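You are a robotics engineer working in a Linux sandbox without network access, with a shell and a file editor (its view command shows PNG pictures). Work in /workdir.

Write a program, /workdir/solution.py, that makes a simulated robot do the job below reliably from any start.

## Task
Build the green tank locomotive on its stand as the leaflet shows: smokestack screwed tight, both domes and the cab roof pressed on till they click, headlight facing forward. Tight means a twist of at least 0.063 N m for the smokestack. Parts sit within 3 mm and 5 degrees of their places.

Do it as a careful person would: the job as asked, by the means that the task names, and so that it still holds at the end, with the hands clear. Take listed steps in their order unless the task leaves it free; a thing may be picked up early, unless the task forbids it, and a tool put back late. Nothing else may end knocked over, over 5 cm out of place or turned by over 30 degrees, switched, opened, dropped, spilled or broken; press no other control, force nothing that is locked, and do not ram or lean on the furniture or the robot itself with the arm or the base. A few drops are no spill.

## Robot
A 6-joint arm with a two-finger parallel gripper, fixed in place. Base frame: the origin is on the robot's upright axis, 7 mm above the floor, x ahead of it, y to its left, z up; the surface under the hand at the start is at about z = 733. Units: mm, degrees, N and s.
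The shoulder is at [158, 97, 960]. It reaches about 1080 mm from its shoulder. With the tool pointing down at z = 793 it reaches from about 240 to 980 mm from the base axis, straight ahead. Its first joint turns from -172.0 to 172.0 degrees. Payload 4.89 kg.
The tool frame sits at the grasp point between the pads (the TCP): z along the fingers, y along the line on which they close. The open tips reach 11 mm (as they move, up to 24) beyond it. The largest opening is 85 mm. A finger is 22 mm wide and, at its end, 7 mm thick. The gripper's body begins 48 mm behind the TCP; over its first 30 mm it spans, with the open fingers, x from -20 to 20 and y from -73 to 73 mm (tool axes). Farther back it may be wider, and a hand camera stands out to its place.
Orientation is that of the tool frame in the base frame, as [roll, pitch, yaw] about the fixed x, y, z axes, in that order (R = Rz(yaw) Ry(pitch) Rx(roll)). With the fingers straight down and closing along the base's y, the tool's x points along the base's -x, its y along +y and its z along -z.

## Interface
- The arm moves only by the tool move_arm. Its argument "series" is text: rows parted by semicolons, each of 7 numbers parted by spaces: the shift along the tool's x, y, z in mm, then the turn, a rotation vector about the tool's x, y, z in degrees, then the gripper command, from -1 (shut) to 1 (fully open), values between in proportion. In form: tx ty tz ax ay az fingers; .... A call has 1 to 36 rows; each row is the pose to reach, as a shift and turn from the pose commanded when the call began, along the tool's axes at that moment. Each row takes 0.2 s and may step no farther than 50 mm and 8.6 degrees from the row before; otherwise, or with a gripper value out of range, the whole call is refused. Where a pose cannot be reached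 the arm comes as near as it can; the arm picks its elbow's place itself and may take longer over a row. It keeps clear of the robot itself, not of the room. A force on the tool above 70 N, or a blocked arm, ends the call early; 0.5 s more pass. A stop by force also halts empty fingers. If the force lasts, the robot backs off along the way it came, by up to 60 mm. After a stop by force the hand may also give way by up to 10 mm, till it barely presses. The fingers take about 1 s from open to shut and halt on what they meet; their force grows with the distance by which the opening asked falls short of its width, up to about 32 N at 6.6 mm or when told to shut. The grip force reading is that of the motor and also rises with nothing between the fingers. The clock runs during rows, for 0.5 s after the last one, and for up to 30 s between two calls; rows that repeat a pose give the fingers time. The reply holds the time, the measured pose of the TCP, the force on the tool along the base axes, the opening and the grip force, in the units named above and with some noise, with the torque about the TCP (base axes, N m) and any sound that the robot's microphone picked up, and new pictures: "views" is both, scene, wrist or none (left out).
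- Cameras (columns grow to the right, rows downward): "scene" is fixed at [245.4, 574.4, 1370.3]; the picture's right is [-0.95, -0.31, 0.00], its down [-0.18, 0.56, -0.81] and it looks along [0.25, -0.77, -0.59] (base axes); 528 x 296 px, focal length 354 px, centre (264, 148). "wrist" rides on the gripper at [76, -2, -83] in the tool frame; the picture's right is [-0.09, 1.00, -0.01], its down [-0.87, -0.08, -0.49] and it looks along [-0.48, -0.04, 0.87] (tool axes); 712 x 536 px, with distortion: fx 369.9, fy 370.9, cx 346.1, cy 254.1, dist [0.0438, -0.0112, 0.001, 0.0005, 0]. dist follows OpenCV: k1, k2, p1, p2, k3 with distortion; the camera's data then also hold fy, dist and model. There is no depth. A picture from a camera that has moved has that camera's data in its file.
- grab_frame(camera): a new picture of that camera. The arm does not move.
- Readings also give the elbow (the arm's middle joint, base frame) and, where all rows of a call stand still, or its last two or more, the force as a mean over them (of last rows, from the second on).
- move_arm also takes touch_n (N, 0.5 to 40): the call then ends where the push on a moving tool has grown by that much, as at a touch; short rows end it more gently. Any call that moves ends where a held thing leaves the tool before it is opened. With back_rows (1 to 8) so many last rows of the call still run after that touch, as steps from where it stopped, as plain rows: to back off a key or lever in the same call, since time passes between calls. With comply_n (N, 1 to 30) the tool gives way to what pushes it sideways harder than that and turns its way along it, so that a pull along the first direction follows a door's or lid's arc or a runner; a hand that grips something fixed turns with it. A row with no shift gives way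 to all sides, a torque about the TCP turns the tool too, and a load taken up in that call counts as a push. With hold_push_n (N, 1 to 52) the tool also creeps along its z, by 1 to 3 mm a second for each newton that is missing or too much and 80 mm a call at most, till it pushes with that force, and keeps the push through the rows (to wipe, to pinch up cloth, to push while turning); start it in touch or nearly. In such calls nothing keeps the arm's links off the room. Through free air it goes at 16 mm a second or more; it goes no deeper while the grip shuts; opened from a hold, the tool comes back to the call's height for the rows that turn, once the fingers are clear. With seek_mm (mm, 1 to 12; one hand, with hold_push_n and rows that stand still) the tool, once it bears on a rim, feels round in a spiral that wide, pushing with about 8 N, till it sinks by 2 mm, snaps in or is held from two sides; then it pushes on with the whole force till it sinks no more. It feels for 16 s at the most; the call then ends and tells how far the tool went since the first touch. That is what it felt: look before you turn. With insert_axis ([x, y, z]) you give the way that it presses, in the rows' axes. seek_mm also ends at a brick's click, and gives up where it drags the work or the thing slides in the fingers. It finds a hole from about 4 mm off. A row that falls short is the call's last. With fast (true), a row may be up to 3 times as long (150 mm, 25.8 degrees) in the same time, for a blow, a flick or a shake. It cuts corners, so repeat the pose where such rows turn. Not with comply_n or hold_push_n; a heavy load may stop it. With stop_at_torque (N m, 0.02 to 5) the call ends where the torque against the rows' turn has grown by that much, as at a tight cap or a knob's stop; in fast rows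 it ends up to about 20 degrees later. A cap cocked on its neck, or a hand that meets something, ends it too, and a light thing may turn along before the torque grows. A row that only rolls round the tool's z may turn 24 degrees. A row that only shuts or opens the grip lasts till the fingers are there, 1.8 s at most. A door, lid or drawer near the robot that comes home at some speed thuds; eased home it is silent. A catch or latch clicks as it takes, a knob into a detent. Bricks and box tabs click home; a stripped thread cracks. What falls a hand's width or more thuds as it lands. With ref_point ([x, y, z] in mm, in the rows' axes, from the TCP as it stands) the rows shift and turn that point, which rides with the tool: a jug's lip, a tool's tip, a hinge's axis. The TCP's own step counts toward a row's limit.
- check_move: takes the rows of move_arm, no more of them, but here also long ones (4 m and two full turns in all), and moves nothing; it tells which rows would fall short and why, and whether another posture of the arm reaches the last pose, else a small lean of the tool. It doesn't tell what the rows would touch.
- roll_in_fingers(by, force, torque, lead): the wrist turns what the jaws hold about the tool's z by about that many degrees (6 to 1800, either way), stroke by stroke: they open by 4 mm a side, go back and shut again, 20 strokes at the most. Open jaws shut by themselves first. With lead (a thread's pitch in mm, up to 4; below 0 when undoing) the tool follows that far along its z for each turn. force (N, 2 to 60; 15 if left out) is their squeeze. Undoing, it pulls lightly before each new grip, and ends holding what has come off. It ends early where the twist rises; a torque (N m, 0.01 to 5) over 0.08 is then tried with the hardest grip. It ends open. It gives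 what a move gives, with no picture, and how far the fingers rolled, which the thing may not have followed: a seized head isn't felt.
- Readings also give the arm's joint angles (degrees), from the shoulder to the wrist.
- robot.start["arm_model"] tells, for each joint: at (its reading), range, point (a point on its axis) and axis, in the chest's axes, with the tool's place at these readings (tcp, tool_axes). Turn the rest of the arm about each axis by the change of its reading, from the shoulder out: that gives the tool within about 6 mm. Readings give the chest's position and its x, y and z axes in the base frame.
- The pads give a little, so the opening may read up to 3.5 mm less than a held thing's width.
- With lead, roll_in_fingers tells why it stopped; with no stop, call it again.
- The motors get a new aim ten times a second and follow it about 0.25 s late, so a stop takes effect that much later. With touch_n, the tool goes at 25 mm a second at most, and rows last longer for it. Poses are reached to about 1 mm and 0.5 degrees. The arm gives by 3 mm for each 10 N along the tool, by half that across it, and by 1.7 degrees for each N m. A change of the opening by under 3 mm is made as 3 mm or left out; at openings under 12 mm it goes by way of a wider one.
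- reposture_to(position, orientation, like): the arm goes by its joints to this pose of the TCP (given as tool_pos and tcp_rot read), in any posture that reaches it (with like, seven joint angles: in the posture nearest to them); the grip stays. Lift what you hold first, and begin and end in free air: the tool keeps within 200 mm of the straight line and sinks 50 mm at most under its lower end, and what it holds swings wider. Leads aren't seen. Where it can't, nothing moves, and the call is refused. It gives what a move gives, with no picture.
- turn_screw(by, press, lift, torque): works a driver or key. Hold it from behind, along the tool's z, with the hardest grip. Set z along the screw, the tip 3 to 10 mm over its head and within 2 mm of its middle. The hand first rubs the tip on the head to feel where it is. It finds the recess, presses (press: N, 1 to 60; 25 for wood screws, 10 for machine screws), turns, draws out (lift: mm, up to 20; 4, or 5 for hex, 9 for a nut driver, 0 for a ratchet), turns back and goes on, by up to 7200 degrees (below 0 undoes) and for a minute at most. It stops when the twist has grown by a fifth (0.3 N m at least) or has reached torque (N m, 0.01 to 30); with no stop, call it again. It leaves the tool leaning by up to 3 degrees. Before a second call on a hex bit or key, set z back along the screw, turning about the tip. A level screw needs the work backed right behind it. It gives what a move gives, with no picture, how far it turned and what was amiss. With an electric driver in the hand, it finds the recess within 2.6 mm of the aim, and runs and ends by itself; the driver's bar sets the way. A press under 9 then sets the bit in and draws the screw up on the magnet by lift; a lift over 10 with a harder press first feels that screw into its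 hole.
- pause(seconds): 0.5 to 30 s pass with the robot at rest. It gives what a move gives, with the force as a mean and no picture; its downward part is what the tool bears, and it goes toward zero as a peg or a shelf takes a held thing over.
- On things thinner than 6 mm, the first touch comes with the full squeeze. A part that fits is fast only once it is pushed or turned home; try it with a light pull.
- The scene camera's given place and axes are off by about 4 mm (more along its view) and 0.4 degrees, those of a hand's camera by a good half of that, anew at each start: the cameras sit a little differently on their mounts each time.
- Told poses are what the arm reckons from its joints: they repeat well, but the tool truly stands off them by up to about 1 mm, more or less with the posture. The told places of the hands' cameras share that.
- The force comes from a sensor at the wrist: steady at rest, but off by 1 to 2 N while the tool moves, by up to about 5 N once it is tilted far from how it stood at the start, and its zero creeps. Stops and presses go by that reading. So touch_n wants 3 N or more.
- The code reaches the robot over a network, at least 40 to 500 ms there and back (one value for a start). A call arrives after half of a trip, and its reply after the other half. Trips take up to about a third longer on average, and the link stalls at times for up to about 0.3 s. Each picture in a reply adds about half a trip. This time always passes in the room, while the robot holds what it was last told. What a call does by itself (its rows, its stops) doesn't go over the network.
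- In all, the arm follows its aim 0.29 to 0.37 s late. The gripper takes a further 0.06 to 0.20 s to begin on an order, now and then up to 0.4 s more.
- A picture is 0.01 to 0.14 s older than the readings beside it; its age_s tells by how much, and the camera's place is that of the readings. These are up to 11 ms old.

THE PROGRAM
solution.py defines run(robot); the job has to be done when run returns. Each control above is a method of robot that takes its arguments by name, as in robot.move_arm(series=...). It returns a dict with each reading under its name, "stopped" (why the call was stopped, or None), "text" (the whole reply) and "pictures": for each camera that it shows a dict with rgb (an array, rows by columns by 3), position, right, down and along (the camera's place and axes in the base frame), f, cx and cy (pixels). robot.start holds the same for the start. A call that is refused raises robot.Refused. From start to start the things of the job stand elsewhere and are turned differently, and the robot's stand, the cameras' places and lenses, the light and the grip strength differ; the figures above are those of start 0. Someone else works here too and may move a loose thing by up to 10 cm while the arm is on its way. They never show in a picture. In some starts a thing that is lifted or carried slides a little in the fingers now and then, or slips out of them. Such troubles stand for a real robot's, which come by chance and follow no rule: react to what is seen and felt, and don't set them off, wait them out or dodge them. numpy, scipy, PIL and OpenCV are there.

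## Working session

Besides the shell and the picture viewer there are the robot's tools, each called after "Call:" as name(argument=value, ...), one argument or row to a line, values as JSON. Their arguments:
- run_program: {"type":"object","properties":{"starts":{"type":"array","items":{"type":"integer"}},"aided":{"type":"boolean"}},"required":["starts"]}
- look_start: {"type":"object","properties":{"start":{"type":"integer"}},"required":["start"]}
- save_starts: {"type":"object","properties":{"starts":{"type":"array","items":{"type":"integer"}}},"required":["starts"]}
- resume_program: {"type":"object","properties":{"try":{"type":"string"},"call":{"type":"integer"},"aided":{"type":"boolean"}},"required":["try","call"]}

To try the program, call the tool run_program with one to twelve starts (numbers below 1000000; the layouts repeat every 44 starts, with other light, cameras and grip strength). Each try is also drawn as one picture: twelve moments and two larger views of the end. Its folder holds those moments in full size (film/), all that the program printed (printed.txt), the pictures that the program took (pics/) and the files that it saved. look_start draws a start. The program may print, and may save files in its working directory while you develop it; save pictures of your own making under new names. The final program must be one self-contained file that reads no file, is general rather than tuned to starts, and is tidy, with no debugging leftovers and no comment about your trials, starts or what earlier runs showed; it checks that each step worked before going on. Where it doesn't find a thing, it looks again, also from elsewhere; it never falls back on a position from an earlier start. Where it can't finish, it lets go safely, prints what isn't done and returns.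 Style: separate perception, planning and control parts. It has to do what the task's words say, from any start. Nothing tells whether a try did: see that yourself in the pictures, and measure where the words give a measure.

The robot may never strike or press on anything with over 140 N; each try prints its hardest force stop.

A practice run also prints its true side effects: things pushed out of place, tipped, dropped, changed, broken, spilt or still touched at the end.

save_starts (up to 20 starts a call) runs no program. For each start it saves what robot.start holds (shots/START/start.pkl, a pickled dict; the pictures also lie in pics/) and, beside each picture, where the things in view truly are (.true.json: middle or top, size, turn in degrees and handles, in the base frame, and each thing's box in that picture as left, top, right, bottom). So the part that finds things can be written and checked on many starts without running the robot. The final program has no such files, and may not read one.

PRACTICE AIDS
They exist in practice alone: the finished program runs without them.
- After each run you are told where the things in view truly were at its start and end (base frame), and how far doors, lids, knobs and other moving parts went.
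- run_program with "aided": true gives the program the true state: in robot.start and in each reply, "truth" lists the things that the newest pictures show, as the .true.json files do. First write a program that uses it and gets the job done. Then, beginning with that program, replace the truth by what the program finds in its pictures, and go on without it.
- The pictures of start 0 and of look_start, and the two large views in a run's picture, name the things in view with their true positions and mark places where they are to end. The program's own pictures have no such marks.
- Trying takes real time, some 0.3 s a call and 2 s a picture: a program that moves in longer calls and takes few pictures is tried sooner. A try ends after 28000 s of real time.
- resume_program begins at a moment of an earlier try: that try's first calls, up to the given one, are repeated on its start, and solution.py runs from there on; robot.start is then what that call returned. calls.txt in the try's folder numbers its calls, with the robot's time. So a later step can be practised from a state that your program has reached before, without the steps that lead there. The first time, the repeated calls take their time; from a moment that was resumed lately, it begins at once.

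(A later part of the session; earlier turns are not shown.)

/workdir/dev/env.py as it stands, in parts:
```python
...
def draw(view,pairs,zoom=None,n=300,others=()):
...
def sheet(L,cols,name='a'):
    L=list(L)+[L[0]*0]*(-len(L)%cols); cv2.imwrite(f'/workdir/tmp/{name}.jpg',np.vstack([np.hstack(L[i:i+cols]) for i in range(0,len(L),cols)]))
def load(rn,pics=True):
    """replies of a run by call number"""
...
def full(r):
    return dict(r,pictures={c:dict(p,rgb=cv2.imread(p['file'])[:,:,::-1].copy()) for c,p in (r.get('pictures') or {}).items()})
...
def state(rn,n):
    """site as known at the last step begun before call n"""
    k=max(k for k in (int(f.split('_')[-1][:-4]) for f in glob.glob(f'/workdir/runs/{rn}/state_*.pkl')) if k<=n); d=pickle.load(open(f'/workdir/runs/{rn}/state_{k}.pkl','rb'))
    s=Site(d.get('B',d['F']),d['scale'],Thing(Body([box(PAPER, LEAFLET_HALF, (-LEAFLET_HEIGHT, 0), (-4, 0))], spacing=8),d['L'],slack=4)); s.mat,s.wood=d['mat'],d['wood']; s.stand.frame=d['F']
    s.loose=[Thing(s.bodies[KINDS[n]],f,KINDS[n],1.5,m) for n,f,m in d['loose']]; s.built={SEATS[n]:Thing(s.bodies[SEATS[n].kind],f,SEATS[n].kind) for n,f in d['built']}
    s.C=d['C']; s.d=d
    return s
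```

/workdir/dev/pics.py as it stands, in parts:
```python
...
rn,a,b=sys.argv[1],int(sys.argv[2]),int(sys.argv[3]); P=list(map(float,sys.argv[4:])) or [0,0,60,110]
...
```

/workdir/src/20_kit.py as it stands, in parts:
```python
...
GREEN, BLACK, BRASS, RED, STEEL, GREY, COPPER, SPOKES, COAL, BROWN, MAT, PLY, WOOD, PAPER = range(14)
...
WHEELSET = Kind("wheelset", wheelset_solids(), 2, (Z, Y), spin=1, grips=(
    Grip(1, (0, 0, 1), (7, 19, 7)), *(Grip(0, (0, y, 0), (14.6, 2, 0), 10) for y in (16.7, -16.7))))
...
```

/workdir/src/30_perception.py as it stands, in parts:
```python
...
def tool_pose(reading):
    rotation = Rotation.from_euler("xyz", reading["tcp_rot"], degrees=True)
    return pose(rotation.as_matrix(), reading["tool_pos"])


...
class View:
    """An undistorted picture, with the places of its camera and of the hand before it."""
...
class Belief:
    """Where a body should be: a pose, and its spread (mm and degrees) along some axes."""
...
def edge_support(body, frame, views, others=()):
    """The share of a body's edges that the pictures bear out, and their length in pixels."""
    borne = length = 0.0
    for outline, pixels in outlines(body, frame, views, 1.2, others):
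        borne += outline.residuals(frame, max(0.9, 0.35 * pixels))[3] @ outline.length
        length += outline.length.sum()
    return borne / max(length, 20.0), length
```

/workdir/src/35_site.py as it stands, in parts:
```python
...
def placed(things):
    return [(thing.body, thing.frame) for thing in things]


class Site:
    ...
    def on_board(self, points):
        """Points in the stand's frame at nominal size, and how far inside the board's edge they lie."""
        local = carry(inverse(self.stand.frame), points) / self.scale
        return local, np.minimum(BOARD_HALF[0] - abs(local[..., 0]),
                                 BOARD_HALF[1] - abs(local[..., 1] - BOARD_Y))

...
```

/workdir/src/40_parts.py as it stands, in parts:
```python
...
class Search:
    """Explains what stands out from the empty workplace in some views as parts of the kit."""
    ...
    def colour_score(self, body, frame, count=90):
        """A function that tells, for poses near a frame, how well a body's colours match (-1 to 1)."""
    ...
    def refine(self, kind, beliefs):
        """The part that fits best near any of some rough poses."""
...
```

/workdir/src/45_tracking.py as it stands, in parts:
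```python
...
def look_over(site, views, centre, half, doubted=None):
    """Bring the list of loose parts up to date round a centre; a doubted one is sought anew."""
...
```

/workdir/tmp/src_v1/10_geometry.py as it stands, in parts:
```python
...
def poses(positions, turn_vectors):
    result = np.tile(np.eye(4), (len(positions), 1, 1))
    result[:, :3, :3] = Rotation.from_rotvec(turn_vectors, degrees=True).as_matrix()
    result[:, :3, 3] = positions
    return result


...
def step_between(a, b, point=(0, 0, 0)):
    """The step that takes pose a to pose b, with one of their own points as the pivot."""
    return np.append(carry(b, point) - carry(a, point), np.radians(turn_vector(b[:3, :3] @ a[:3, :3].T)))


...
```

```bash
cd /workdir && for s in 0 1 3 4 8 9 10; do echo "== $s"; grep -B1 SETBACK runs/017_start$s/log.txt | grep -v '^--' | cut -c1-150 | head -14; done; cat dev/stuck.py dev/loc.py dev/pics.py
```

```text
== 0
 located 0.46 [-100.79 -153.62   -1.81] [ 1.   -0.    0.02]
SETBACK the hand cannot get at it
cab roof 0 call 341 1038.0
SETBACK it no longer lies where it was
  hunted [('cab roof', 0.54)]
SETBACK it no longer lies where it was
 located 0.35 [-211.25   42.67    6.65] [ 0.01  0.   -1.  ]
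SETBACK the hand cannot get at it
  hunted [('cab roof', 0.39)]
SETBACK it no longer lies where it was
  hunted [('cab roof', 0.52)]
SETBACK it no longer lies where it was
 located 0.37 [-211.13   42.93    6.82] [ 0.01 -0.   -1.  ]
SETBACK the hand cannot get at it
== 1
  seated cylinder block 1.74 2.83 0.44 595.11
SETBACK it was not seen in its place
  hunted [('running board', 0.62), ('boiler', 0.61), ('cab roof', 0.54), ('cab', 0.47), ('coal bunker', 0.65), ('side tank', 0.64), ('side tank', 0.7)
SETBACK it was not found
cylinder block 2 call 162 400.1
SETBACK it was not found
cylinder block 3 call 203 491.5
SETBACK it was not found
cylinder block 4 call 244 583.2
SETBACK it was not found
cylinder block 5 call 285 675.3
SETBACK it was not found
cylinder block 6 call 326 768.2
SETBACK it was not found
== 3
  lowered [ 1.8  -0.96 10.81  0.42  0.29 -0.05] [-0.9  1.2  1.3] []
SETBACK it would not go on
  lowered [ 2.37 -1.   10.22  0.09  0.18 -0.19] [ 0.  -0.7 -0.1] []
SETBACK it would not go on
  lowered [ 1.95 -2.8   2.58  0.23 -0.26 -1.02] [ 2.3 -0.8  1. ] []
SETBACK it would not go on
  seated steam dome 0.09 0.21 0.21 127.73
SETBACK it was not seen in its place
  hunted [('cab roof', 0.63), ('headlight', 0.71)]
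SETBACK it was not found
steam dome 2 call 472 1352.1
SETBACK it was not found
steam dome 3 call 513 1444.5
SETBACK it was not found
== 4
  seated cab 1.53 1.56 0.39 1551.92
SETBACK it was not seen in its place
 regrasp 14.89 0.86 0.09 30.89 30.89 [  1.    -0.     0.   -20.97   0.    15.35]
SETBACK it no longer lies where it was
 located 0.73 [82.1  49.1   7.59] [0.9  0.43 0.06]
SETBACK the hand cannot get at it
  seated sand dome 0.53 0.08 0.21 106.19
SETBACK it was not seen in its place
  seated sand dome 0.56 0.09 0.17 104.0
SETBACK it was not seen in its place
  seated sand dome 0.54 0.04 0.25 104.77
SETBACK it was not seen in its place
  hunted [('cab roof', 0.67), ('steam dome', 0.91), ('headlight', 0.61), ('sand dome', 0.41), ('sand dome', 0.35), ('sand dome', 0.35), ('sand dome', 
SETBACK it no longer lies where it was
== 8
front wheelset 0 call 62 152.9
SETBACK it no longer lies where it was
  hunted [('running board', 0.7), ('boiler', 0.69), ('cab', 0.56), ('cab roof', 0.66), ('coal bunker', 0.79), ('side tank', 0.75), ('side tank', 0.69)
SETBACK it no longer lies where it was
  hunted [('running board', 0.7), ('boiler', 0.68), ('cab', 0.56), ('cab roof', 0.64), ('coal bunker', 0.79), ('side tank', 0.75), ('side tank', 0.69)
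SETBACK it no longer lies where it was
  hunted [('running board', 0.7), ('boiler', 0.69), ('cab', 0.57), ('cab roof', 0.65), ('coal bunker', 0.81), ('side tank', 0.76), ('side tank', 0.68)
SETBACK it no longer lies where it was
  hunted [('running board', 0.71), ('boiler', 0.69), ('cab', 0.57), ('cab roof', 0.65), ('coal bunker', 0.8), ('side tank', 0.75), ('side tank', 0.67)
SETBACK it no longer lies where it was
  hunted [('running board', 0.74), ('boiler', 0.68), ('cab', 0.54), ('cab roof', 0.61), ('coal bunker', 0.76), ('side tank', 0.72), ('side tank', 0.69
SETBACK it was not found
front wheelset 6 call 242 436.9
SETBACK it no longer lies where it was
== 9
  seated boiler 1.24 1.78 0.34 1944.0
SETBACK it was not seen in its place
  hunted [('cab', 0.54), ('cab roof', 0.62), ('coal bunker', 0.63), ('smokestack', 0.76), ('steam dome', 0.9), ('sand dome', 0.94), ('headlight', 0.69
SETBACK it was not found
boiler 2 call 227 639.7
SETBACK it was not found
boiler 3 call 268 746.0
SETBACK it was not found
boiler 4 call 309 854.4
SETBACK it was not found
boiler 5 call 350 959.8
SETBACK it was not found
boiler 6 call 391 1069.4
SETBACK it was not found
== 10
import sys,re,glob,numpy as np
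np.set_printoptions(precision=1,suppress=True,linewidth=200)
def nums(l): return np.array(list(map(float,re.findall(r'-?\d+\.\d*',l))))
tot=0;E=[]
for f in sorted(sum([glob.glob(f'/workdir/runs/{p}*/log.txt') for p in sys.argv[1:]],[])):
    L=open(f).read().splitlines()
    for i,l in enumerate(L):
        if ' call ' in l: seat=l.split(' call')[0]
        if l.startswith('  host'):
            tot+=1; j=i+1; S=[]
            while j<len(L) and L[j].startswith('  lowered'): S.append(nums(L[j])[:3]); j+=1
            if S: E.append(np.hypot(*S[0][:2]))
            if len(S)>1: h=nums(L[i-1]); print(f.split('/')[3][3:],seat,'hand',h[:3],h[12:14].round(2).tolist(),'host',nums(l)[[0,1,5]],nums(l)[6],'|',*S)
print(tot,np.percentile(E,[25,50,75,90]))
"""python loc.py run kind call call ..: redo a close look"""
from env import *
rn,kind=sys.argv[1],KINDS[sys.argv[2]]; ns=list(map(int,sys.argv[3:])); R=load(rn); s=state(rn,ns[0])
ns=[n for n in range(ns[0],ns[-1]+1) if R[n].get('pictures')]; V=[View(full(R[n]),correction=s.C) for n in ns]; print(ns)
known=max((t for t in s.loose if t.kind is kind),key=lambda t:t.merit); print('known',known.merit,s.on_board(known.centre),known.frame[2,:3])
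L=[draw(v,placed([known]),(known.body,known.frame)) for v in V]
S=Search(s,V); t=S.refine(kind,[Belief(known.frame,(1.5,1.5,.4,.7,.7,3))]); print('refined',t.merit,S.colour_score(t.body,t.frame,300)(t.frame[None]),edge_support(t.body,t.frame,V))
for v,e in zip(V,S.evidence):
    w=View(full(R[ns[0]])); w.__dict__.update(v.__dict__); w.rgb=np.repeat(127+127*e[...,kind.solids[0].material,None],3,2); L.append(draw(w,[],(known.body,known.frame)))
look_over(s,V,known.centre,(known.body.radius+45,)*2,known)
near=[t for t in s.loose if np.linalg.norm(t.centre-known.centre)<70]
for t in near: print(t.kind.name,t.merit,s.on_board(t.centre)[0],t.frame[2,:3])
L+=[draw(v,placed(near),(known.body,known.frame)) for v in V]; sheet(L,6)
"""python pics.py run first last [x y z half] : crops round a point of the stand frame"""
from env import *
rn,a,b=sys.argv[1],int(sys.argv[2]),int(sys.argv[3]); P=list(map(float,sys.argv[4:])) or [0,0,60,110]
R=load(rn); s=state(rn,a); L=[]
for n in range(a,b+1):
    if n in R and R[n].get('pictures'):
        v=View(full(R[n]),correction=s.C); p=carry(s.stand.frame,np.array(P[:3])*s.scale); c=v.pixels(p)
        if not v.inside(c): continue
        N=260; z=N/2/(P[3]*v.focal/np.linalg.norm(p-v.camera[:3,3])); im=(255*(v.rgb[:,:,::-1]/255)**0.7).astype(np.uint8)
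        im=cv2.warpAffine(im,np.array([[z,0,N/2-c[0]*z],[0,z,N/2-c[1]*z]]),(N,N),flags=cv2.INTER_CUBIC); cv2.putText(im,str(n),(2,14),0,0.5,(255,0,255),1); L.append(im)
sheet(L[:24],6); print(len(L))
```

```bash
cd /workdir && python dev/stuck.py 017 | cut -c1-200 | head -70; cut -c1-170 runs/017_start5/log.txt | head -60
```

```text
_start0 middle wheelset 0 hand [ 0.1  0.1 -0. ] [0.58, 0.64] host [ 0.1 -0.  -0. ] 0.63 | [-0.1  0.7 10.2] [0.4 0.6 0. ]
_start0 cab 0 hand [-0.2  0.1  0.1] [0.51, 0.6] host [ 0.1 -0.3  0. ] 0.74 | [ 0.2 -0.2 34. ] [ 0.3 -0.5 33.9] [-0.2 -1.  -0.1]
_start1 middle wheelset 0 hand [ 0.2 -0.1  0. ] [0.5, 0.61] host [-0.1 -0.1 -0. ] 0.58 | [0.8 0.7 2.4] [0.5 0.9 2.4] [-1.2 -0.1  2.1] [-1.1 -0.6  2.1]
_start1 middle wheelset 0 hand [-0. -0. -0.] [0.62, 0.62] host [-0.1  1.   0.2] 0.46 | [-0.5 -1.3 16.4] [-0.5 -1.3 16.2] [-1.4 -0.8  2.4] [-1.4 -0.9  2.4]
_start1 middle wheelset 0 hand [-0.1 -0.1 -0.1] [0.6, 0.6] host [-0.6 -0.  -0.1] 0.25 | [-0.4  0.1 19.8] [-0.5 -0.   1.9]
_start1 front wheelset 0 hand [-0.3  0.2 -0.3] [0.61, 0.63] host [-0.2  0.6  0.9] 0.29 | [-0.5 -0.7 15.5] [-0.8 -1.2  0.8]
_start1 cylinder block 0 hand [-0.  -0.1  0.1] [0.44, 0.47] host [-0.7  0.1 -0.5] 0.35 | [-0.9 -0.1  8.1] [-1.2 -0.7 -0.7]
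_start3 motor 0 hand [-0.2 -0.  -0.1] [0.65, 0.65] host [0. 0. 0.] 0.72 | [-0.1 -0.5 10.4] [-0.1 -0.5 10.4] [-0.9 -3.3 10.6] [-0.9 -3.8 10.6]
_start3 motor 0 hand [0.  0.3 0.1] [0.62, 0.63] host [ 0.5 -0.7  0.6] 0.36 | [ 0.5 -0.4 10.8] [ 0.6  0.1 10.8] [ 2.4 -1.5 10.8] [ 2.1 -1.8 10.8]
_start3 motor 0 hand [-0.1 -0.1 -0. ] [0.64, 0.65] host [-0.8  0.8 -0.7] 0.55 | [ 0.1  0.  10.5] [ 0.1  0.  10.5] [ 2.  -0.4 10.5] [ 1.8 -1.  10.8]
_start3 motor 1 hand [ 0.2 -0.1  0.2] [0.71, 0.71] host [ 0.5 -0.1 -0.6] 0.55 | [0.3 0.5 9. ] [ 0.7  1.1 -0.5]
_start3 running board 0 hand [-0.4 -0.3 -0.2] [0.81, 0.81] host [ 0.4  0.7 -0. ] 0.28 | [-0.2 -0.5 16.9] [ 0.2 -0.5 16.9] [ 3.4  0.2 10.3] [ 3.3  0.2 10.3]
_start3 running board 0 hand [ 0.   0.1 -0.1] [0.8, 0.8] host [ 0.1  0.2 -0. ] 0.26 | [-0.1  0.1 16.9] [ 0.3  0.1 16.9] [-0.8  2.8 10.4] [-0.7  2.8 10.4]
_start3 running board 0 hand [ 0.1 -0.1  0.4] [0.82, 0.82] host [-0.2  0.3 -0.1] 0.28 | [ 0.3 -0.2 16.5] [ 0.5 -0.2 16.4] [ 2.5 -0.9 10.2] [ 2.4 -1.  10.2]
_start3 running board 1 hand [ 0.2 -0.3  0.2] [0.85, 0.85] host [ 0.   0.5 -0.1] 0.2 | [0.5 0.5 8.6] [0.4 0.3 0.4]
_start3 sand dome 0 hand [-0.2  0.2 -0.2] [0.78, 0.78] host [ 0.4  0.  -0.1] 0.22 | [-0.1 -0.7  2.6] [ 0.  -0.7  2.6] [0.7 1.9 2.5] [1.7 2.6 3. ]
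_start3 sand dome 0 hand [ 0.2 -0.1  0.2] [0.78, 0.8] host [0.3 0.3 0.1] 0.21 | [ 0.2 -0.2  2.7] [ 0.2 -0.2  2.7] [3.1 0.3 2.9] [3.4 0.1 2.8]
_start3 sand dome 0 hand [ 0.1 -0.1  0. ] [0.77, 0.77] host [ 0.4  0.1 -0.3] 0.2 | [ 0.3 -0.7  2.6] [ 0.3 -0.7  2.6] [ 2.  -2.8  2.6] [ 1.9 -2.8  2.6]
_start3 sand dome 1 hand [0.1 0.2 0. ] [0.74, 0.77] host [0.1 0.3 0.2] 0.24 | [-0.1 -0.1  2.3] [-0.5 -0.4  2.2] [-2.6 -5.  -3.8]
_start4 right side tank 0 hand [ 0.   0.3 -0. ] [0.68, 0.68] host [-0.2  0.   0. ] 0.66 | [ 0.5 -0.   2.7] [ 0.5 -0.1  2.5] [ 0.1 -2.3 -1.4]
_start4 cab 0 hand [-0.1  0.2 -0.1] [0.49, 0.56] host [-0.8 -0.8 -0.2] 0.73 | [-0.  -0.1 32.7] [-0.  -0.4 32.7] [-0.8 -1.4  0.4]
_start4 sand dome 0 hand [0.2 0.1 0.2] [0.84, 0.88] host [-0.1  0.1 -0.2] 0.2 | [ 0.3 -0.1  2.2] [ 0.3 -0.1  2.2] [ 2.8 -3.3 -3.4]
_start4 sand dome 1 hand [-0.1 -0.  -0. ] [0.65, 0.69] host [ 0.6 -0.2  0.5] 0.22 | [-0.1 -0.1  2.3] [ 0.  -0.7 -3.1]
_start4 sand dome 2 hand [-0.2  0.1 -0.1] [0.88, 0.93] host [ 0.2 -0.5 -0.4] 0.23 | [-0.5  0.2  2.5] [-0.5  0.1  2.5] [-0.3 -5.3 -3. ]
_start5 boiler 0 hand [ 0.1 -0.1 -0. ] [0.59, 0.59] host [ 0.   0.1 -0.1] 0.88 | [ 0.3 -0.7 13.1] [ 0.5 -0.5 12. ] [ 0.1 -0.7  0.4]
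_start6 headlight 0 hand [ 0.1 -0.   0.1] [0.6, 0.56] host [-0.1 -0.5 -0.4] 0.44 | [ 0.1 -0.3  5.8] [ 0.2 -0.3  5.8] [-0.1  1.8  0.1]
_start7 running board 0 hand [-0.5  0.2  0.4] [0.32, 0.81] host [ 0.3  0.5 -0. ] 0.36 | [ 0.3  0.  17.2] [-0.   0.5 17. ] [-0.4 -0.6 -0.1]
_start7 steam dome 0 hand [-0.1 -0.2 -0.1] [0.63, 0.78] host [ 0.5 -0.6  0.8] 0.75 | [-0.2  0.1  7. ] [-0.3  0.1  7. ] [0.2 2.2 2.2] [0.3 2.1 2.2]
_start7 steam dome 0 hand [0.1 0.  0.1] [0.8, 0.8] host [ 0.3 -0.1  0.6] 0.74 | [0.1 0.1 2.2] [0.1 0.1 2.2] [-0.1  2.9  2. ]
_start9 boiler 0 hand [0.1 0.4 0.2] [0.62, 0.62] host [ 0.   0.3 -0.1] 0.92 | [ 0.8 -0.2 12.8] [ 1.  -0.8 10.6] [-1.7  3.5  0.4]
135 [0.2 0.4 0.6 0.7]
calibrated 0.93 [-1.35 -0.1   0.98] 0.66
found [('running board', 0.76), ('boiler', 0.73), ('cab roof', 0.63), ('cab', 0.47), ('coal bunker', 0.66), ('side tank', 0.73), ('cylinder block', 0.71), ('side tank', 0
rear wheelset 0 call 28 57.5
 located 0.61 [295.8  173.69  14.31] [-0.02 -0.    1.  ]
 plan 35.21 2.1 2.35 43.21 51.21 [ 0.    0.   -1.   -0.    0.   14.19]
  grip 35.21 35.3 48.1 [-0.5  0.1  0.6] [0.23 0.13 0.43]
  hand [-0.31  0.03 -0.6   0.23 -0.2  -0.02] [-0.26  0.02 -0.72  0.26 -0.41 -0.01] [0.73 0.74]
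  hand [-0.05  0.02  0.02  0.01 -0.02 -0.15] [-0.06  0.02  0.02  0.01 -0.17 -0.22] [0.61 0.61]
  host [ 0.11 -0.14  0.31 -0.07  0.1  -0.03] [   0.72 5092.76]
  lowered [ 0.36  0.11  0.77  0.16 -0.16 -0.21] [-0.2  0.4  0.7] []
  seated rear wheelset 1.04 0.26 0.79 380.18
middle wheelset 0 call 45 134.2
 located 0.65 [168.74  40.96  14.49] [-0.01 -0.01  1.  ]
 plan 35.21 0.27 2.15 51.21 51.21 [-0.    0.   -1.    0.    0.   14.19]
  grip 35.21 35.3 47.6 [-0.2 -0.1  1.2] [ 0.04 -0.27  0.37]
  hand [ 0.35 -0.17 -0.15  0.5  -0.07 -0.08] [ 0.39 -0.17 -0.2   0.55 -0.16 -0.06] [0.76 0.76]
  hand [-0.28  0.24 -0.28 -0.1   0.   -0.06] [-0.21  0.26 -0.42 -0.16  0.04 -0.06] [0.6 0.6]
  host [ 0.07 -0.04  0.52  0.03  0.04 -0.03] [   0.7  4542.81]
  lowered [0.37 0.23 0.64 0.17 0.12 0.04] [-0.3 -0.1  1.2] []
  seated middle wheelset 0.69 0.18 0.8 362.55
front wheelset 0 call 61 181.2
 located 0.47 [ 91.71 224.15   5.25] [-0.51 -0.    0.86]
 plan 35.21 0.61 2.56 51.21 51.21 [ 0.    0.   -1.    0.   -0.   14.19]
  grip 35.21 35.3 47.5 [-0.4  0.3  0.9] [ 0.03 -0.61  0.  ]
  hand [ 0.32 -0.03 -0.15 -0.12 -0.01  0.29] [ 0.36 -0.03 -0.2  -0.13 -0.02  0.27] [0.76 0.76]
  hand [-0.09 -0.01 -0.03 -0.24 -0.   -0.19] [-0.16 -0.01 -0.01 -0.31  4.01 -0.26] [0.64 0.65]
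  host [-0.11  0.02  0.23  0.12 -0.03 -0.13] [   0.65 3406.82]
  lowered [-0.25 -0.09  0.6  -0.04 -0.04  0.11] [-0.6  0.3  1.4] []
  seated front wheelset 0.78 0.33 0.8 373.42
cylinder block 0 call 77 232.6
 located 0.67 [327.37  21.54  10.61] [0. 0. 1.]
 plan 52.82 0.68 0.17 68.82 68.82 [-0.    0.   -1.   -0.    0.   23.26]
SETBACK it no longer lies where it was
cylinder block 1 call 83 248.9
  hunted [('running board', 0.77), ('boiler', 0.73), ('cab roof', 0.63), ('cab', 0.47), ('coal bunker', 0.66), ('side tank', 0.8), ('side tank', 0.71), ('steam dome', 0.8
 located 0.65 [374.4   61.49  10.24] [-0. -0.  1.]
 plan 52.82 0.71 0.22 68.82 68.82 [ 0.    0.   -1.    0.    0.   23.26]
  grip 52.82 52.8 47.3 [-0.5 -0.3  1. ] [0.28 0.1  0.19]
  hand [-0.19 -0.1   0.    0.13 -0.42 -0.29] [-0.32 -0.15  0.14  0.06 -0.47 -0.32] [0.59 0.6 ]
  hand [0.1  0.01 0.09 0.   0.12 0.  ] [0.1  0.   0.13 0.   0.37 0.01] [0.57 0.57]
  host [-0.25  0.03  0.28  0.03  0.01 -0.05] [   0.65 2201.25]
  lowered [-0.02 -0.12  0.2  -0.23  0.07  0.12] [-0.4 -0.1  1.2] []
  seated cylinder block 0.4 0.28 0.65 644.82
motor 0 call 105 308.6
 located 0.63 [229.5  175.13  17.7 ] [ 0. -0.  1.]
 plan 14.46 0.13 0.48 30.46 30.46 [-0.    0.   -1.    0.    0.   38.23]
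  grip 14.46 14.3 49.0 [ 0.  -0.4  1.1] [0.4  0.08 0.68]
  hand [-0.23 -0.3   0.12  0.43  0.27 -0.09] [-0.34 -0.31  0.28  0.51  0.37 -0.04] [0.76 0.77]
  hand [-0.15  0.16 -0.13  0.08  0.16  0.03] [-0.16  0.19 -0.13  0.05  0.21  0.09] [0.61 0.61]
  host [-0.29 -0.06  0.42  0.08  0.02 -0.03] [   0.72 3110.53]
  lowered [-0.14 -0.49 -0.78  0.16 -0.09  0.18] [-0.2 -0.7  1.2] []
  seated motor 0.62 0.66 0.7 369.38
running board 0 call 119 349.7
 located 0.75 [  2.22 123.63  11.01] [-0. -0.  1.]
 plan 53.74 0.12 0.17 69.74 69.74 [-0.   -0.   -1.    0.    0.   24.37]
  grip 53.74 53.5 48.3 [-1.4 -0.3  2.8] [ 0.34 -0.19 -0.24]
  hand [ 0.25 -0.04 -0.44  0.1  -0.04 -0.3 ] [ 0.25 -0.04 -0.45  0.1  -0.05 -0.3 ] [0.81 0.81]
  hand [-0.25 -0.06  0.44  0.01 -0.17  0.04] [-0.26 -0.06  0.48  0.02 -0.15  0.04] [0.81 0.81]
  host [ 0.03 -0.24  0.09  0.03 -0.02 -0.06] [  0.63 460.4 ]
  lowered [-0.32 -0.15  0.21  0.01  0.06 -0.21] [-0.2 -0.6  1.3] []
```

```bash
cd /workdir && cat dev/exp_replay.py; cut -c1-330 runs/018_start10/log.txt | head -30; grep -n -A9 "^right side tank 0\|^left side tank 0\|^boiler 0" runs/017_start10/log.txt | cut -c1-170; grep -n SETBACK runs/017_start10/log.txt; cat runs/017_start10/printed.txt; tail -12 runs/017_start10/log.txt
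```

```text
def _run(robot):
    f=open('/workdir/runs/017_start10/rec.pkl','rb'); C={}
    while True:
        try: n,name,kw,r=_pk.load(f)
        except Exception: break
        C[n]=(name,kw,r)
    def tr(n,r): log(n,r['tool_pos'],r['ft_force'],r['width'],r.get('stopped'),[(o['name'],o['centre'],o.get('turn',o.get('yaw'))) for o in r.get('truth',[]) if o['name'] in('side tank','green boiler')])
    tr(166,robot.start)
    for n in range(167,176):
        name,kw,r0=C[n]
        if name!='move_arm': continue
        r=robot.move_arm(**dict(kw,views='both')); log('  was',r0['tool_pos'],r0['ft_force'],r0['width'],len(kw['series'].split(';'))); tr(n,r)
    arm=Arm(robot,None); arm.reading=r; arm.opening=49
    arm.slide(40*Z,20); base=arm.tool; rng=np.random.default_rng(0)
    for size in (0.5,0.8,1.2,2.0):
        for k in range(10):
            d=turn(Z,rng.uniform(0,360))@X*size; a=arm.tool; t=pose(base[:3,:3],(*(a[:2,3]+d[:2]),base[2,3]))
            arm.send([shift(z=3)@a]+[shift(z=3)@t]*2); b=arm.tool
            arm.send([shift(z=z)@t for z in (2,1,0,0)],touch_n=5); c=arm.tool
            log(size,d[:2],'up',step_between(t,b)[:3],'down',step_between(t,c)*(1,1,1,57,57,57))
166 [66.2, -597.8, 787.2] [-0.2, 0.2, 1.2] 49.3 None [('side tank', [404.0, -488.0, 812.0], -137.0), ('side tank', [436.0, -522.0, 812.0], -136.0), ('green boiler', [65.0, -614.0, 770.0], -94.0)]
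  was [66.4, -597.9, 787.3] [-0.1, -0.9, 0.8] 32.8 3
167 [66.2, -597.7, 787.3] [0.4, -0.7, 1.0] 32.8 None [('side tank', [404.0, -488.0, 812.0], -137.0), ('side tank', [436.0, -522.0, 812.0], -136.0), ('green boiler', [65.0, -614.0, 770.0], -94.0)]
  was [66.4, -597.3, 807.1] [0.0, -0.1, -2.7] 32.8 6
168 [66.3, -597.2, 807.3] [-0.3, -0.2, -2.5] 32.8 None [('side tank', [404.0, -488.0, 812.0], -137.0), ('side tank', [436.0, -522.0, 812.0], -136.0), ('green boiler', [65.0, -613.0, 789.0], -94.0)]
  was [451.1, -474.9, 873.5] [-0.6, -0.4, -2.1] 32.8 28
170 [451.1, -475.1, 874.0] [-0.1, -0.7, -2.7] 32.8 None [('side tank', [404.0, -488.0, 812.0], -137.0), ('side tank', [436.0, -522.0, 812.0], -136.0), ('green boiler', [440.0, -486.0, 856.0], -137.0)]
  was [450.6, -475.1, 873.1] [-0.3, -0.1, -2.7] 32.8 9
171 [451.1, -475.0, 873.0] [0.0, -0.4, -2.4] 32.8 None [('side tank', [404.0, -488.0, 812.0], -137.0), ('side tank', [436.0, -522.0, 812.0], -136.0), ('green boiler', [440.0, -486.0, 855.0], -137.0)]
  was [451.2, -474.8, 871.9] [0.3, -0.1, -1.9] 32.8 9
172 [451.3, -474.5, 872.3] [-0.1, -0.7, -2.0] 32.8 None [('side tank', [404.0, -488.0, 812.0], -137.0), ('side tank', [436.0, -522.0, 812.0], -136.0), ('green boiler', [440.0, -486.0, 855.0], -137.0)]
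  was [451.2, -475.0, 838.9] [-0.3, -0.4, -1.6] 32.8 29
173 [451.5, -475.0, 838.7] [0.0, 0.1, -2.1] 32.8 stopped in row 28: the force on the tool changed by as much as was asked; the commanded pose now lies on the row's line, as far along as the tool got [('side tank', [404.0, -488.0, 812.0], -137.0), ('side tank', [436.0, -522.0, 812.0], -136.0), ('green boiler', [440.0, -486.0, 821
  was [451.2, -475.1, 838.9] [-0.3, -0.4, 0.9] 49.3 3
174 [451.5, -475.0, 838.8] [-0.1, 0.0, 0.3] 49.3 None [('side tank', [404.0, -488.0, 812.0], -137.0), ('side tank', [436.0, -522.0, 812.0], -136.0), ('green boiler', [440.0, -486.0, 821.0], -137.0)]
  was [451.4, -474.7, 881.3] [0.5, -0.6, 0.2] 49.3 11
175 [451.5, -474.7, 880.5] [0.2, -0.2, 0.2] 49.3 None [('side tank', [404.0, -488.0, 812.0], -137.0), ('side tank', [436.0, -522.0, 812.0], -136.0), ('green boiler', [440.0, -486.0, 821.0], -137.0)]
0.5 [-0.33 -0.38] up [-0.57 -0.32  3.1 ] down [0.13 0.08 0.4  0.   0.   0.  ]
0.5 [-0.06  0.5 ] up [ 0.16 -0.5   2.4 ] down [ 0.06 -0.5   0.5   0.    0.    0.  ]
0.5 [0.48 0.13] up [0.42 0.67 2.9 ] down [-0.38 -0.03 -0.3   0.    0.    0.  ]
0.5 [0.5  0.05] up [-0.3   0.05  2.8 ] down [0.2  0.45 0.8  0.   0.   0.  ]
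0.5 [ 0.19 -0.46] up [ 0.51 -0.14  2.9 ] down [-0.89 -0.14 -0.3   0.    0.    0.  ]
0.5 [ 0.43 -0.26] up [ 0.27 -0.34  2.7 ] down [ 0.27 -0.44  0.9   0.    0.    0.  ]
0.5 [-0.39 -0.31] up [0.19 0.61 2.6 ] down [-0.61 -0.39 -0.5   0.    0.    0.  ]
0.5 [-0.06 -0.5 ] up [0.06 0.6  2.8 ] down [0.46 0.1  0.9  0.   0.   0.  ]
0.5 [-0.48 -0.14] up [-0.42 -0.36  2.6 ] down [0.58 0.14 0.2  0.   0.   0.  ]
0.5 [ 0.46 -0.2 ] up [-0.66  0.2   3.1 ] down [-0.06 -0.4   0.    0.    0.    0.  ]
0.8 [ 0.32 -0.73] up [ 0.18 -0.27  2.9 ] down [-0.02 -0.17  0.1   0.    0.    0.  ]
0.8 [0.8  0.01] up [0.4  0.79 2.2 ] down [ 0.2  -0.81  0.5   0.    0.    0.  ]
0.8 [ 0.5  -0.62] up [-0.7   0.82  2.5 ] down [ 0.1  -0.18  0.5   0.    0.    0.  ]
57:left side tank 0 call 125 333.9
58- located 0.69 [232.17 107.69  14.  ] [0.   0.01 1.  ]
59- plan 55.31 0.25 0.35 71.31 71.31 [ 0.   -0.   -1.    0.   -0.   27.51]
60-  grip 55.31 55.7 41.8 [-0.1  0.1  0.5] [ 0.14 -0.18  0.24]
61-  hand [-0.49  0.55  0.01  0.31  0.71  0.25] [-0.52  0.56  0.06  0.38  0.74  0.31] [0.78 0.78]
62-  hand [ 0.2  -0.16  0.16  0.06  0.33  0.04] [ 0.17 -0.19  0.23  0.1   0.51  0.08] [0.66 0.66]
63-  host [-0.48  0.34  0.01  0.11  0.03 -0.07] [   0.72 2298.54]
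64-  lowered [ 0.28 -0.   -0.59 -0.07  0.08  0.08] [ 0.2 -0.2  1.3] []
65-  seated left side tank 0.22 1.09 0.68 1034.88
66:right side tank 0 call 142 379.3
67- located 0.74 [305.33 -15.79  14.32] [ 0. -0.  1.]
68- plan 10.86 0.05 0.12 26.86 26.86 [  0.     0.    -1.   -15.8   -0.    34.83]
69-  grip 10.86 10.9 30.4 [-0.5 -0.1  0.7] [-0.58  0.22  0.3 ]
70-  hand [-0.34  0.19 -0.09 -0.07  0.73  1.01] [-0.34  0.2  -0.11 -0.08  0.77  1.  ] [0.64 0.64]
71-  hand [ 0.17  0.16  0.09  0.11 -0.07  0.23] [0.36 0.22 0.11 0.37 0.25 0.38] [0.45 0.48]
72-  host [ 0.3  -0.36  0.01  0.   -0.03 -0.04] [  0.66 591.69]
73-  lowered [-0.38 -0.23  0.19  0.01 -0.03 -0.1 ] [-0.3 -0.2  1. ] []
74-  seated right side tank 0.33 1.19 0.68 363.49
75:boiler 0 call 157 416.0
76- located 0.61 [-339.24  166.56   23.37] [0.   0.01 1.  ]
77- plan 33.19 0.15 0.68 49.19 49.19 [ 0.   -0.   -1.   14.82  0.   39.71]
78-  grip 33.19 32.8 41.9 [-0.1 -0.9  0.8] [-0.14 -0.15  0.3 ]
79-  hand [ 0.09  0.43 -0.25  0.01 -0.14 -0.22] [ 0.14  0.45 -0.29  0.01 -0.12 -0.25] [0.59 0.59]
80-  hand [-0.16  0.16 -0.09  0.1  -0.03 -0.11] [-0.23  0.2  -0.04  0.12 -0.11 -0.17] [0.54 0.54]
81-  host [ 0.21  0.05 -0.1  -0.01  0.03 -0.08] [  0.93 492.73]
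82-  lowered [ 0.14 -0.29  0.52  0.24  0.25 -0.09] [-0.3 -0.4 -1.6] []
83-  seated boiler 0.6 0.58 0.61 1696.16
84-cab 0 call 175 469.0
Not done: the right side tank was not seen in its place at the end.
  seated running board 0.53 0.96 0.77 1591.81
  seated left side tank 0.83 3.19 0.75 1351.04
  seated right side tank 0.27 3.3 0.3 583.14
  seated boiler 0.22 0.92 0.59 2465.79
  seated cab 0.7 0.85 0.6 1177.04
  seated coal bunker 0.97 0.62 0.64 278.19
  seated smokestack 0.93 0.45 0.68 853.01
  seated sand dome 0.52 0.21 0.49 297.45
  seated steam dome 0.69 0.72 0.62 367.99
  seated headlight 0.93 0.81 0.72 465.58
  seated cab roof 0.53 0.89 0.75 1522.36
END 338 958.85
```

```bash
cd /workdir/dev && python pics.py 017_start10 152 176 -2 -20 70 60 && cp ../tmp/a.jpg ../tmp/b.jpg && python pics.py 017_start10 330 338 -2 -20 70 70 && python -c "
import cv2,numpy as np
a=cv2.imread('/workdir/tmp/b.jpg');b=cv2.imread('/workdir/tmp/a.jpg');cv2.imwrite('/workdir/tmp/a.jpg',np.vstack([a,b]))"
```

```text
5
4
```

View /workdir/tmp/a.jpg

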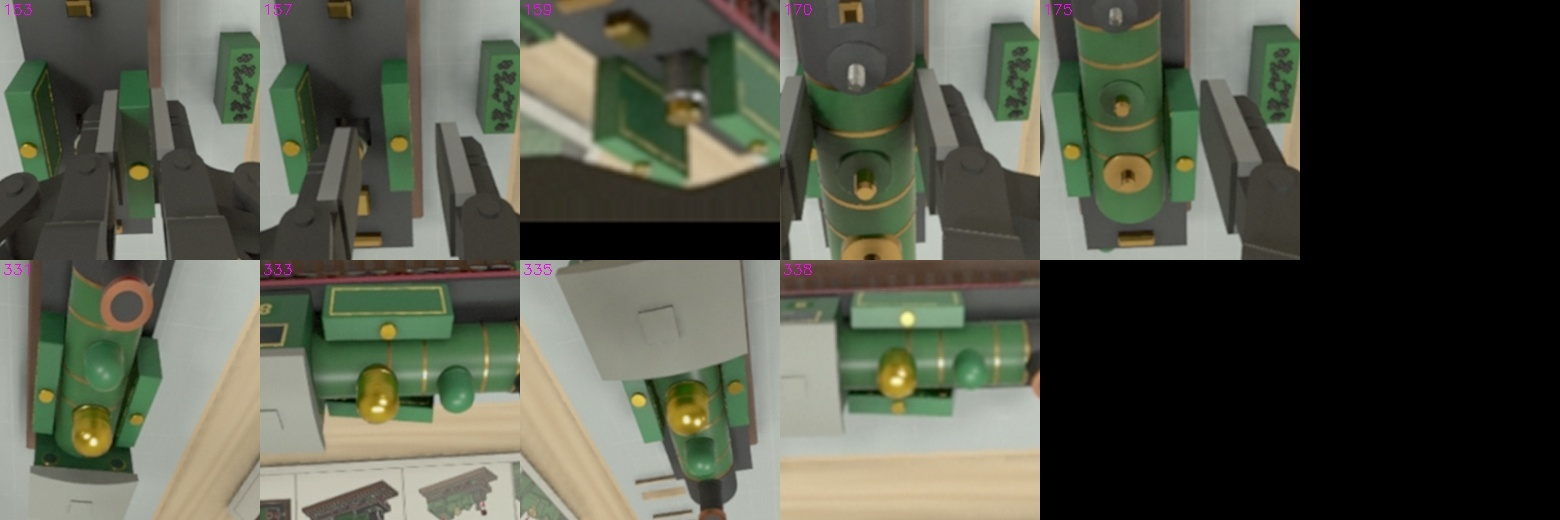

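```bash
cd /workdir/dev && cat > t13.py <<'E'
from env import *
import collections
E=[];W=collections.Counter()
for rn in ('017_start5','017_start6','017_start7','017_start10'):
    R=load(rn); C=tool_pose(R[0]); seg=[]
    for n in sorted(R)[1:]:
        r=R[n]
        if r['call']=='check_move' or 'refused' in r: continue
        M=tool_pose(r)
        if r['call']!='move_arm' or r['stopped'] or 'seek_mm' in r['kw']:
            W[(r['stopped'] or '').split(':')[-1][:130]]+=1
            if len(seg)>6: E.append(np.array(seg))
            seg=[];C=M;continue
        row=np.array(r['kw']['series'].split(';')[-1].split(),float); C=C@poses(row[None,:3],row[None,3:6])[0]
        seg.append([*(step_between(C,M)*(1,1,1,57.3,57.3,57.3)),np.linalg.norm(row[:3]),np.linalg.norm(row[3:6])])
print(E[0]);print(E[1]);print(E[5]);print(W)
E
python t13.py
```

```text
[[  0.23   0.2    0.14   0.27   0.06   0.29 748.47  30.17]
 [  0.53  -0.33   0.41   0.09   0.15   0.1  220.29   0.4 ]
 [ -0.01  -0.06   0.35   0.17   0.09  -0.11 219.7    0.28]
 [ -0.33  -0.38   0.3   -0.08  -0.13  -0.   219.96   0.23]
 [  0.08  -0.6    0.09  -0.02   0.16   0.   169.71   0.34]
 [  0.27  -0.24   0.35  -0.13  -0.02   0.   219.99   0.3 ]
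 [  0.17  -0.2    0.21  -0.1   -0.17  -0.   219.59   0.21]
 [  0.28  -0.5   -0.15  -0.14  -0.04   0.   220.02   0.15]
 [ -0.3   -0.26   0.41   0.13  -0.01  -0.18 324.92  96.14]
 [  0.27  -0.68  -0.32   0.12  -0.02   0.12  52.54  89.92]
 [ -0.59  -0.47   0.41   0.07  -0.12   0.02  82.64  48.01]
 [ -0.51  -0.29  -0.32   0.03   0.12  -0.01  78.86  47.89]
 [  0.39   0.03  -0.29  -0.02  -0.13   0.06  68.36  90.08]
 [ -0.27  -0.33  -0.09  -0.05   0.01  -0.23  39.72  94.6 ]
 [  0.26  -0.5   -0.04  -0.08   0.22  -0.1  298.11 244.58]
 [  0.53  -0.38   0.16  -0.13  -0.16  -0.08  44.63 130.13]
 [  0.31  -0.19  -0.6   -0.09  -0.17  -0.07  52.18  58.2 ]
 [  0.76  -0.13  -0.17  -0.09  -0.17  -0.07  40.94   0.  ]
 [  0.66  -0.13  -0.17  -0.09  -0.17  -0.07   0.     0.  ]
 [  0.8    0.01   0.03  -0.09  -0.17  -0.07  20.     0.  ]
 [  0.13  -0.45   0.4   -0.16  -0.16   0.03 344.94  81.31]
 [ -0.11  -0.24   0.27  -0.14   0.22  -0.28   1.58   0.3 ]
 [ -0.25  -0.02   0.24  -0.11   0.02   0.11   0.35   0.49]
 [ -0.09   0.09   0.3    0.05  -0.14  -0.11   0.26   0.44]]
[[  0.     0.    -0.1    0.     0.     0.     0.     0.  ]
 [  0.2    0.18  -0.4    0.     0.     0.    42.     0.  ]
 [ -0.37  -0.33  -0.69   0.11   0.18   0.06 207.74 156.06]
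 [ -0.24  -0.42  -0.32  -0.01   0.1    0.09  44.32 130.06]
 [ -0.44  -0.    -0.63   0.12   0.2   -0.    51.87  28.79]
 [ -0.65  -0.08  -0.46   0.12   0.2   -0.    41.49   0.  ]
 [ -0.55  -0.18  -0.26   0.12   0.2   -0.     0.     0.  ]
 [ -0.68  -0.43  -0.26   0.12   0.2   -0.    20.     0.  ]
 [ -0.08  -0.75  -0.16  -0.     0.21   0.15 158.82   2.39]
 [ -0.22  -0.32  -0.12  -0.25   0.     0.29   2.17   0.33]
 [ -0.15   0.02  -0.58  -0.08   0.12   0.33   0.45   0.35]]
[[  0.     0.     0.     0.     0.     0.     0.     0.  ]
 [ -0.07   0.7    0.     0.     0.     0.    42.     0.  ]
 [  0.85   1.28   0.09   0.11   0.18  -0.24 109.62 155.51]
 [  0.84   1.46   0.26  -0.11   0.1   -0.11  22.33 129.76]
 [  0.21   0.88   0.33  -0.11   0.12  -0.44  87.87  18.07]
 [  0.46   0.5   -0.01  -0.11   0.12  -0.44  41.76   0.  ]
 [  0.46   0.6    0.09  -0.21   0.14  -0.34   0.     0.  ]
 [  0.21   0.88  -0.11  -0.11   0.12  -0.44  20.     0.  ]
 [  0.39   0.45   0.23   0.02  -0.02  -0.16 122.3   22.98]
 [  0.26   0.5   -0.36   0.03   0.04  -0.37   1.98   0.29]]
Counter({" the force on the tool changed by as much as was asked; the commanded pose now lies on the row's line, as far along as the tool go": 84, 'the twist at the wrist rose to the torque asked for': 8, ' it sank and bears again, or is held from two sides; the commanded pose is now the measured one': 5, '': 1})
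```

```bash
cd /workdir/dev && python loc.py 017_start8 wheelset 63 66
```

```text
[64, 66]Traceback (most recent call last):
  File "/workdir/dev/loc.py", line 5, in <module>
    known=max((t for t in s.loose if t.kind is kind),key=lambda t:t.merit); print('known',known.merit,s.on_board(known.centre),known.frame[2,:3])
ValueError: max() iterable argument is empty
```

View /workdir/tmp/a.jpg

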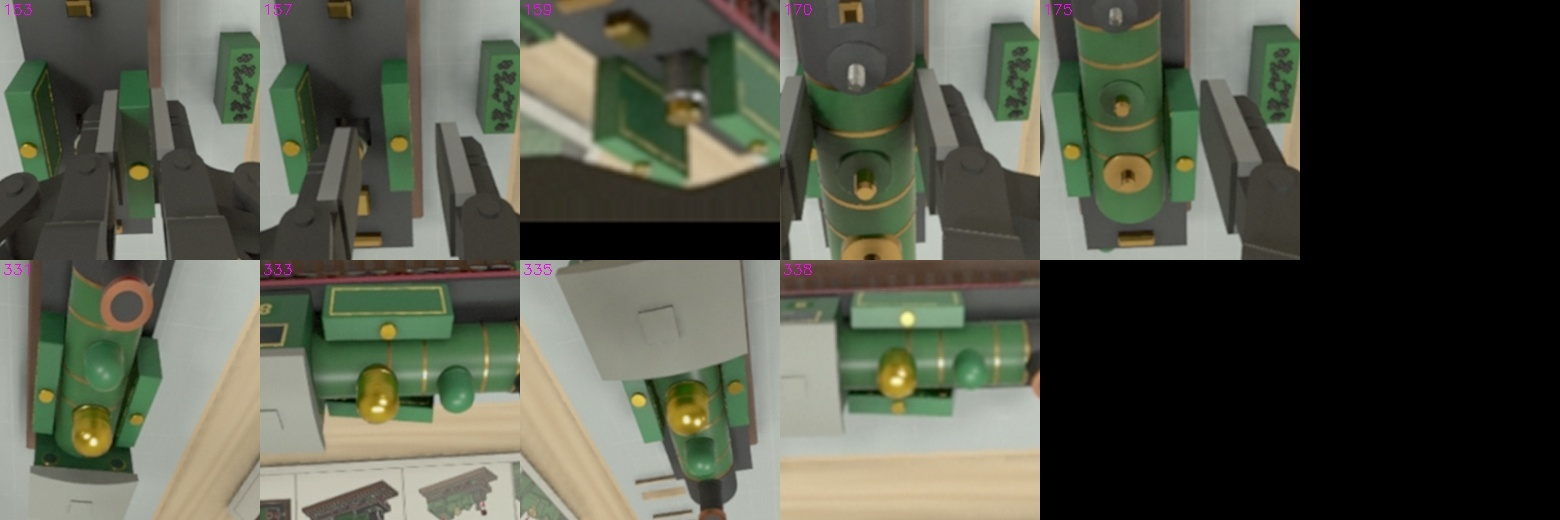

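```bash
cd /workdir/dev && cat > t14.py <<'E'
from env import *
rn='017_start8'; R=load(rn); s=state(rn,63)
P=[n for n in range(63,90) if R[n].get('pictures')]; print(P)
V=[View(full(R[n]),correction=s.C) for n in P[:10]]
look_over(s,V[:8],s.board.centre,(490,310))
k=[t for t in s.loose if t.kind is WHEELSET][0]; print(k.merit,s.on_board(k.centre),k.frame[2,:3])
pickle.dump(k.frame,open('/workdir/tmp/w8.pkl','wb'))
S=Search(s,V[8:]); L=[]
for v,e in zip(S.views,S.evidence):
    L.append(draw(v,[],(k.body,k.frame))); L.append(draw(v,placed([k]),(k.body,k.frame)))
    w=View(full(R[P[0]])); w.__dict__.update(v.__dict__); w.rgb=np.dstack([127+127*e[...,m] for m in (SPOKES,STEEL,BLACK)]); L.append(draw(w,[],(k.body,k.frame)))
t=S.refine(WHEELSET,[Belief(k.frame,(1.5,1.5,.4,.7,.7,3))]); print(t.merit,S.colour_score(t.body,t.frame,300)(t.frame[None]),edge_support(t.body,t.frame,S.views))
sheet(L,6)
E
python t14.py
```

```text
[64, 66, 68, 70, 72, 74, 76, 78, 80, 82, 85, 87, 89]
0.45081078400962704 (array([248.82, 223.93,   9.52]), np.float64(-18.929547511370487)) [ 0.21 -0.24  0.95]
0.36085584231039725 [0.31] (np.float64(0.6469945336691473), np.float64(1050.1394225672288))
```

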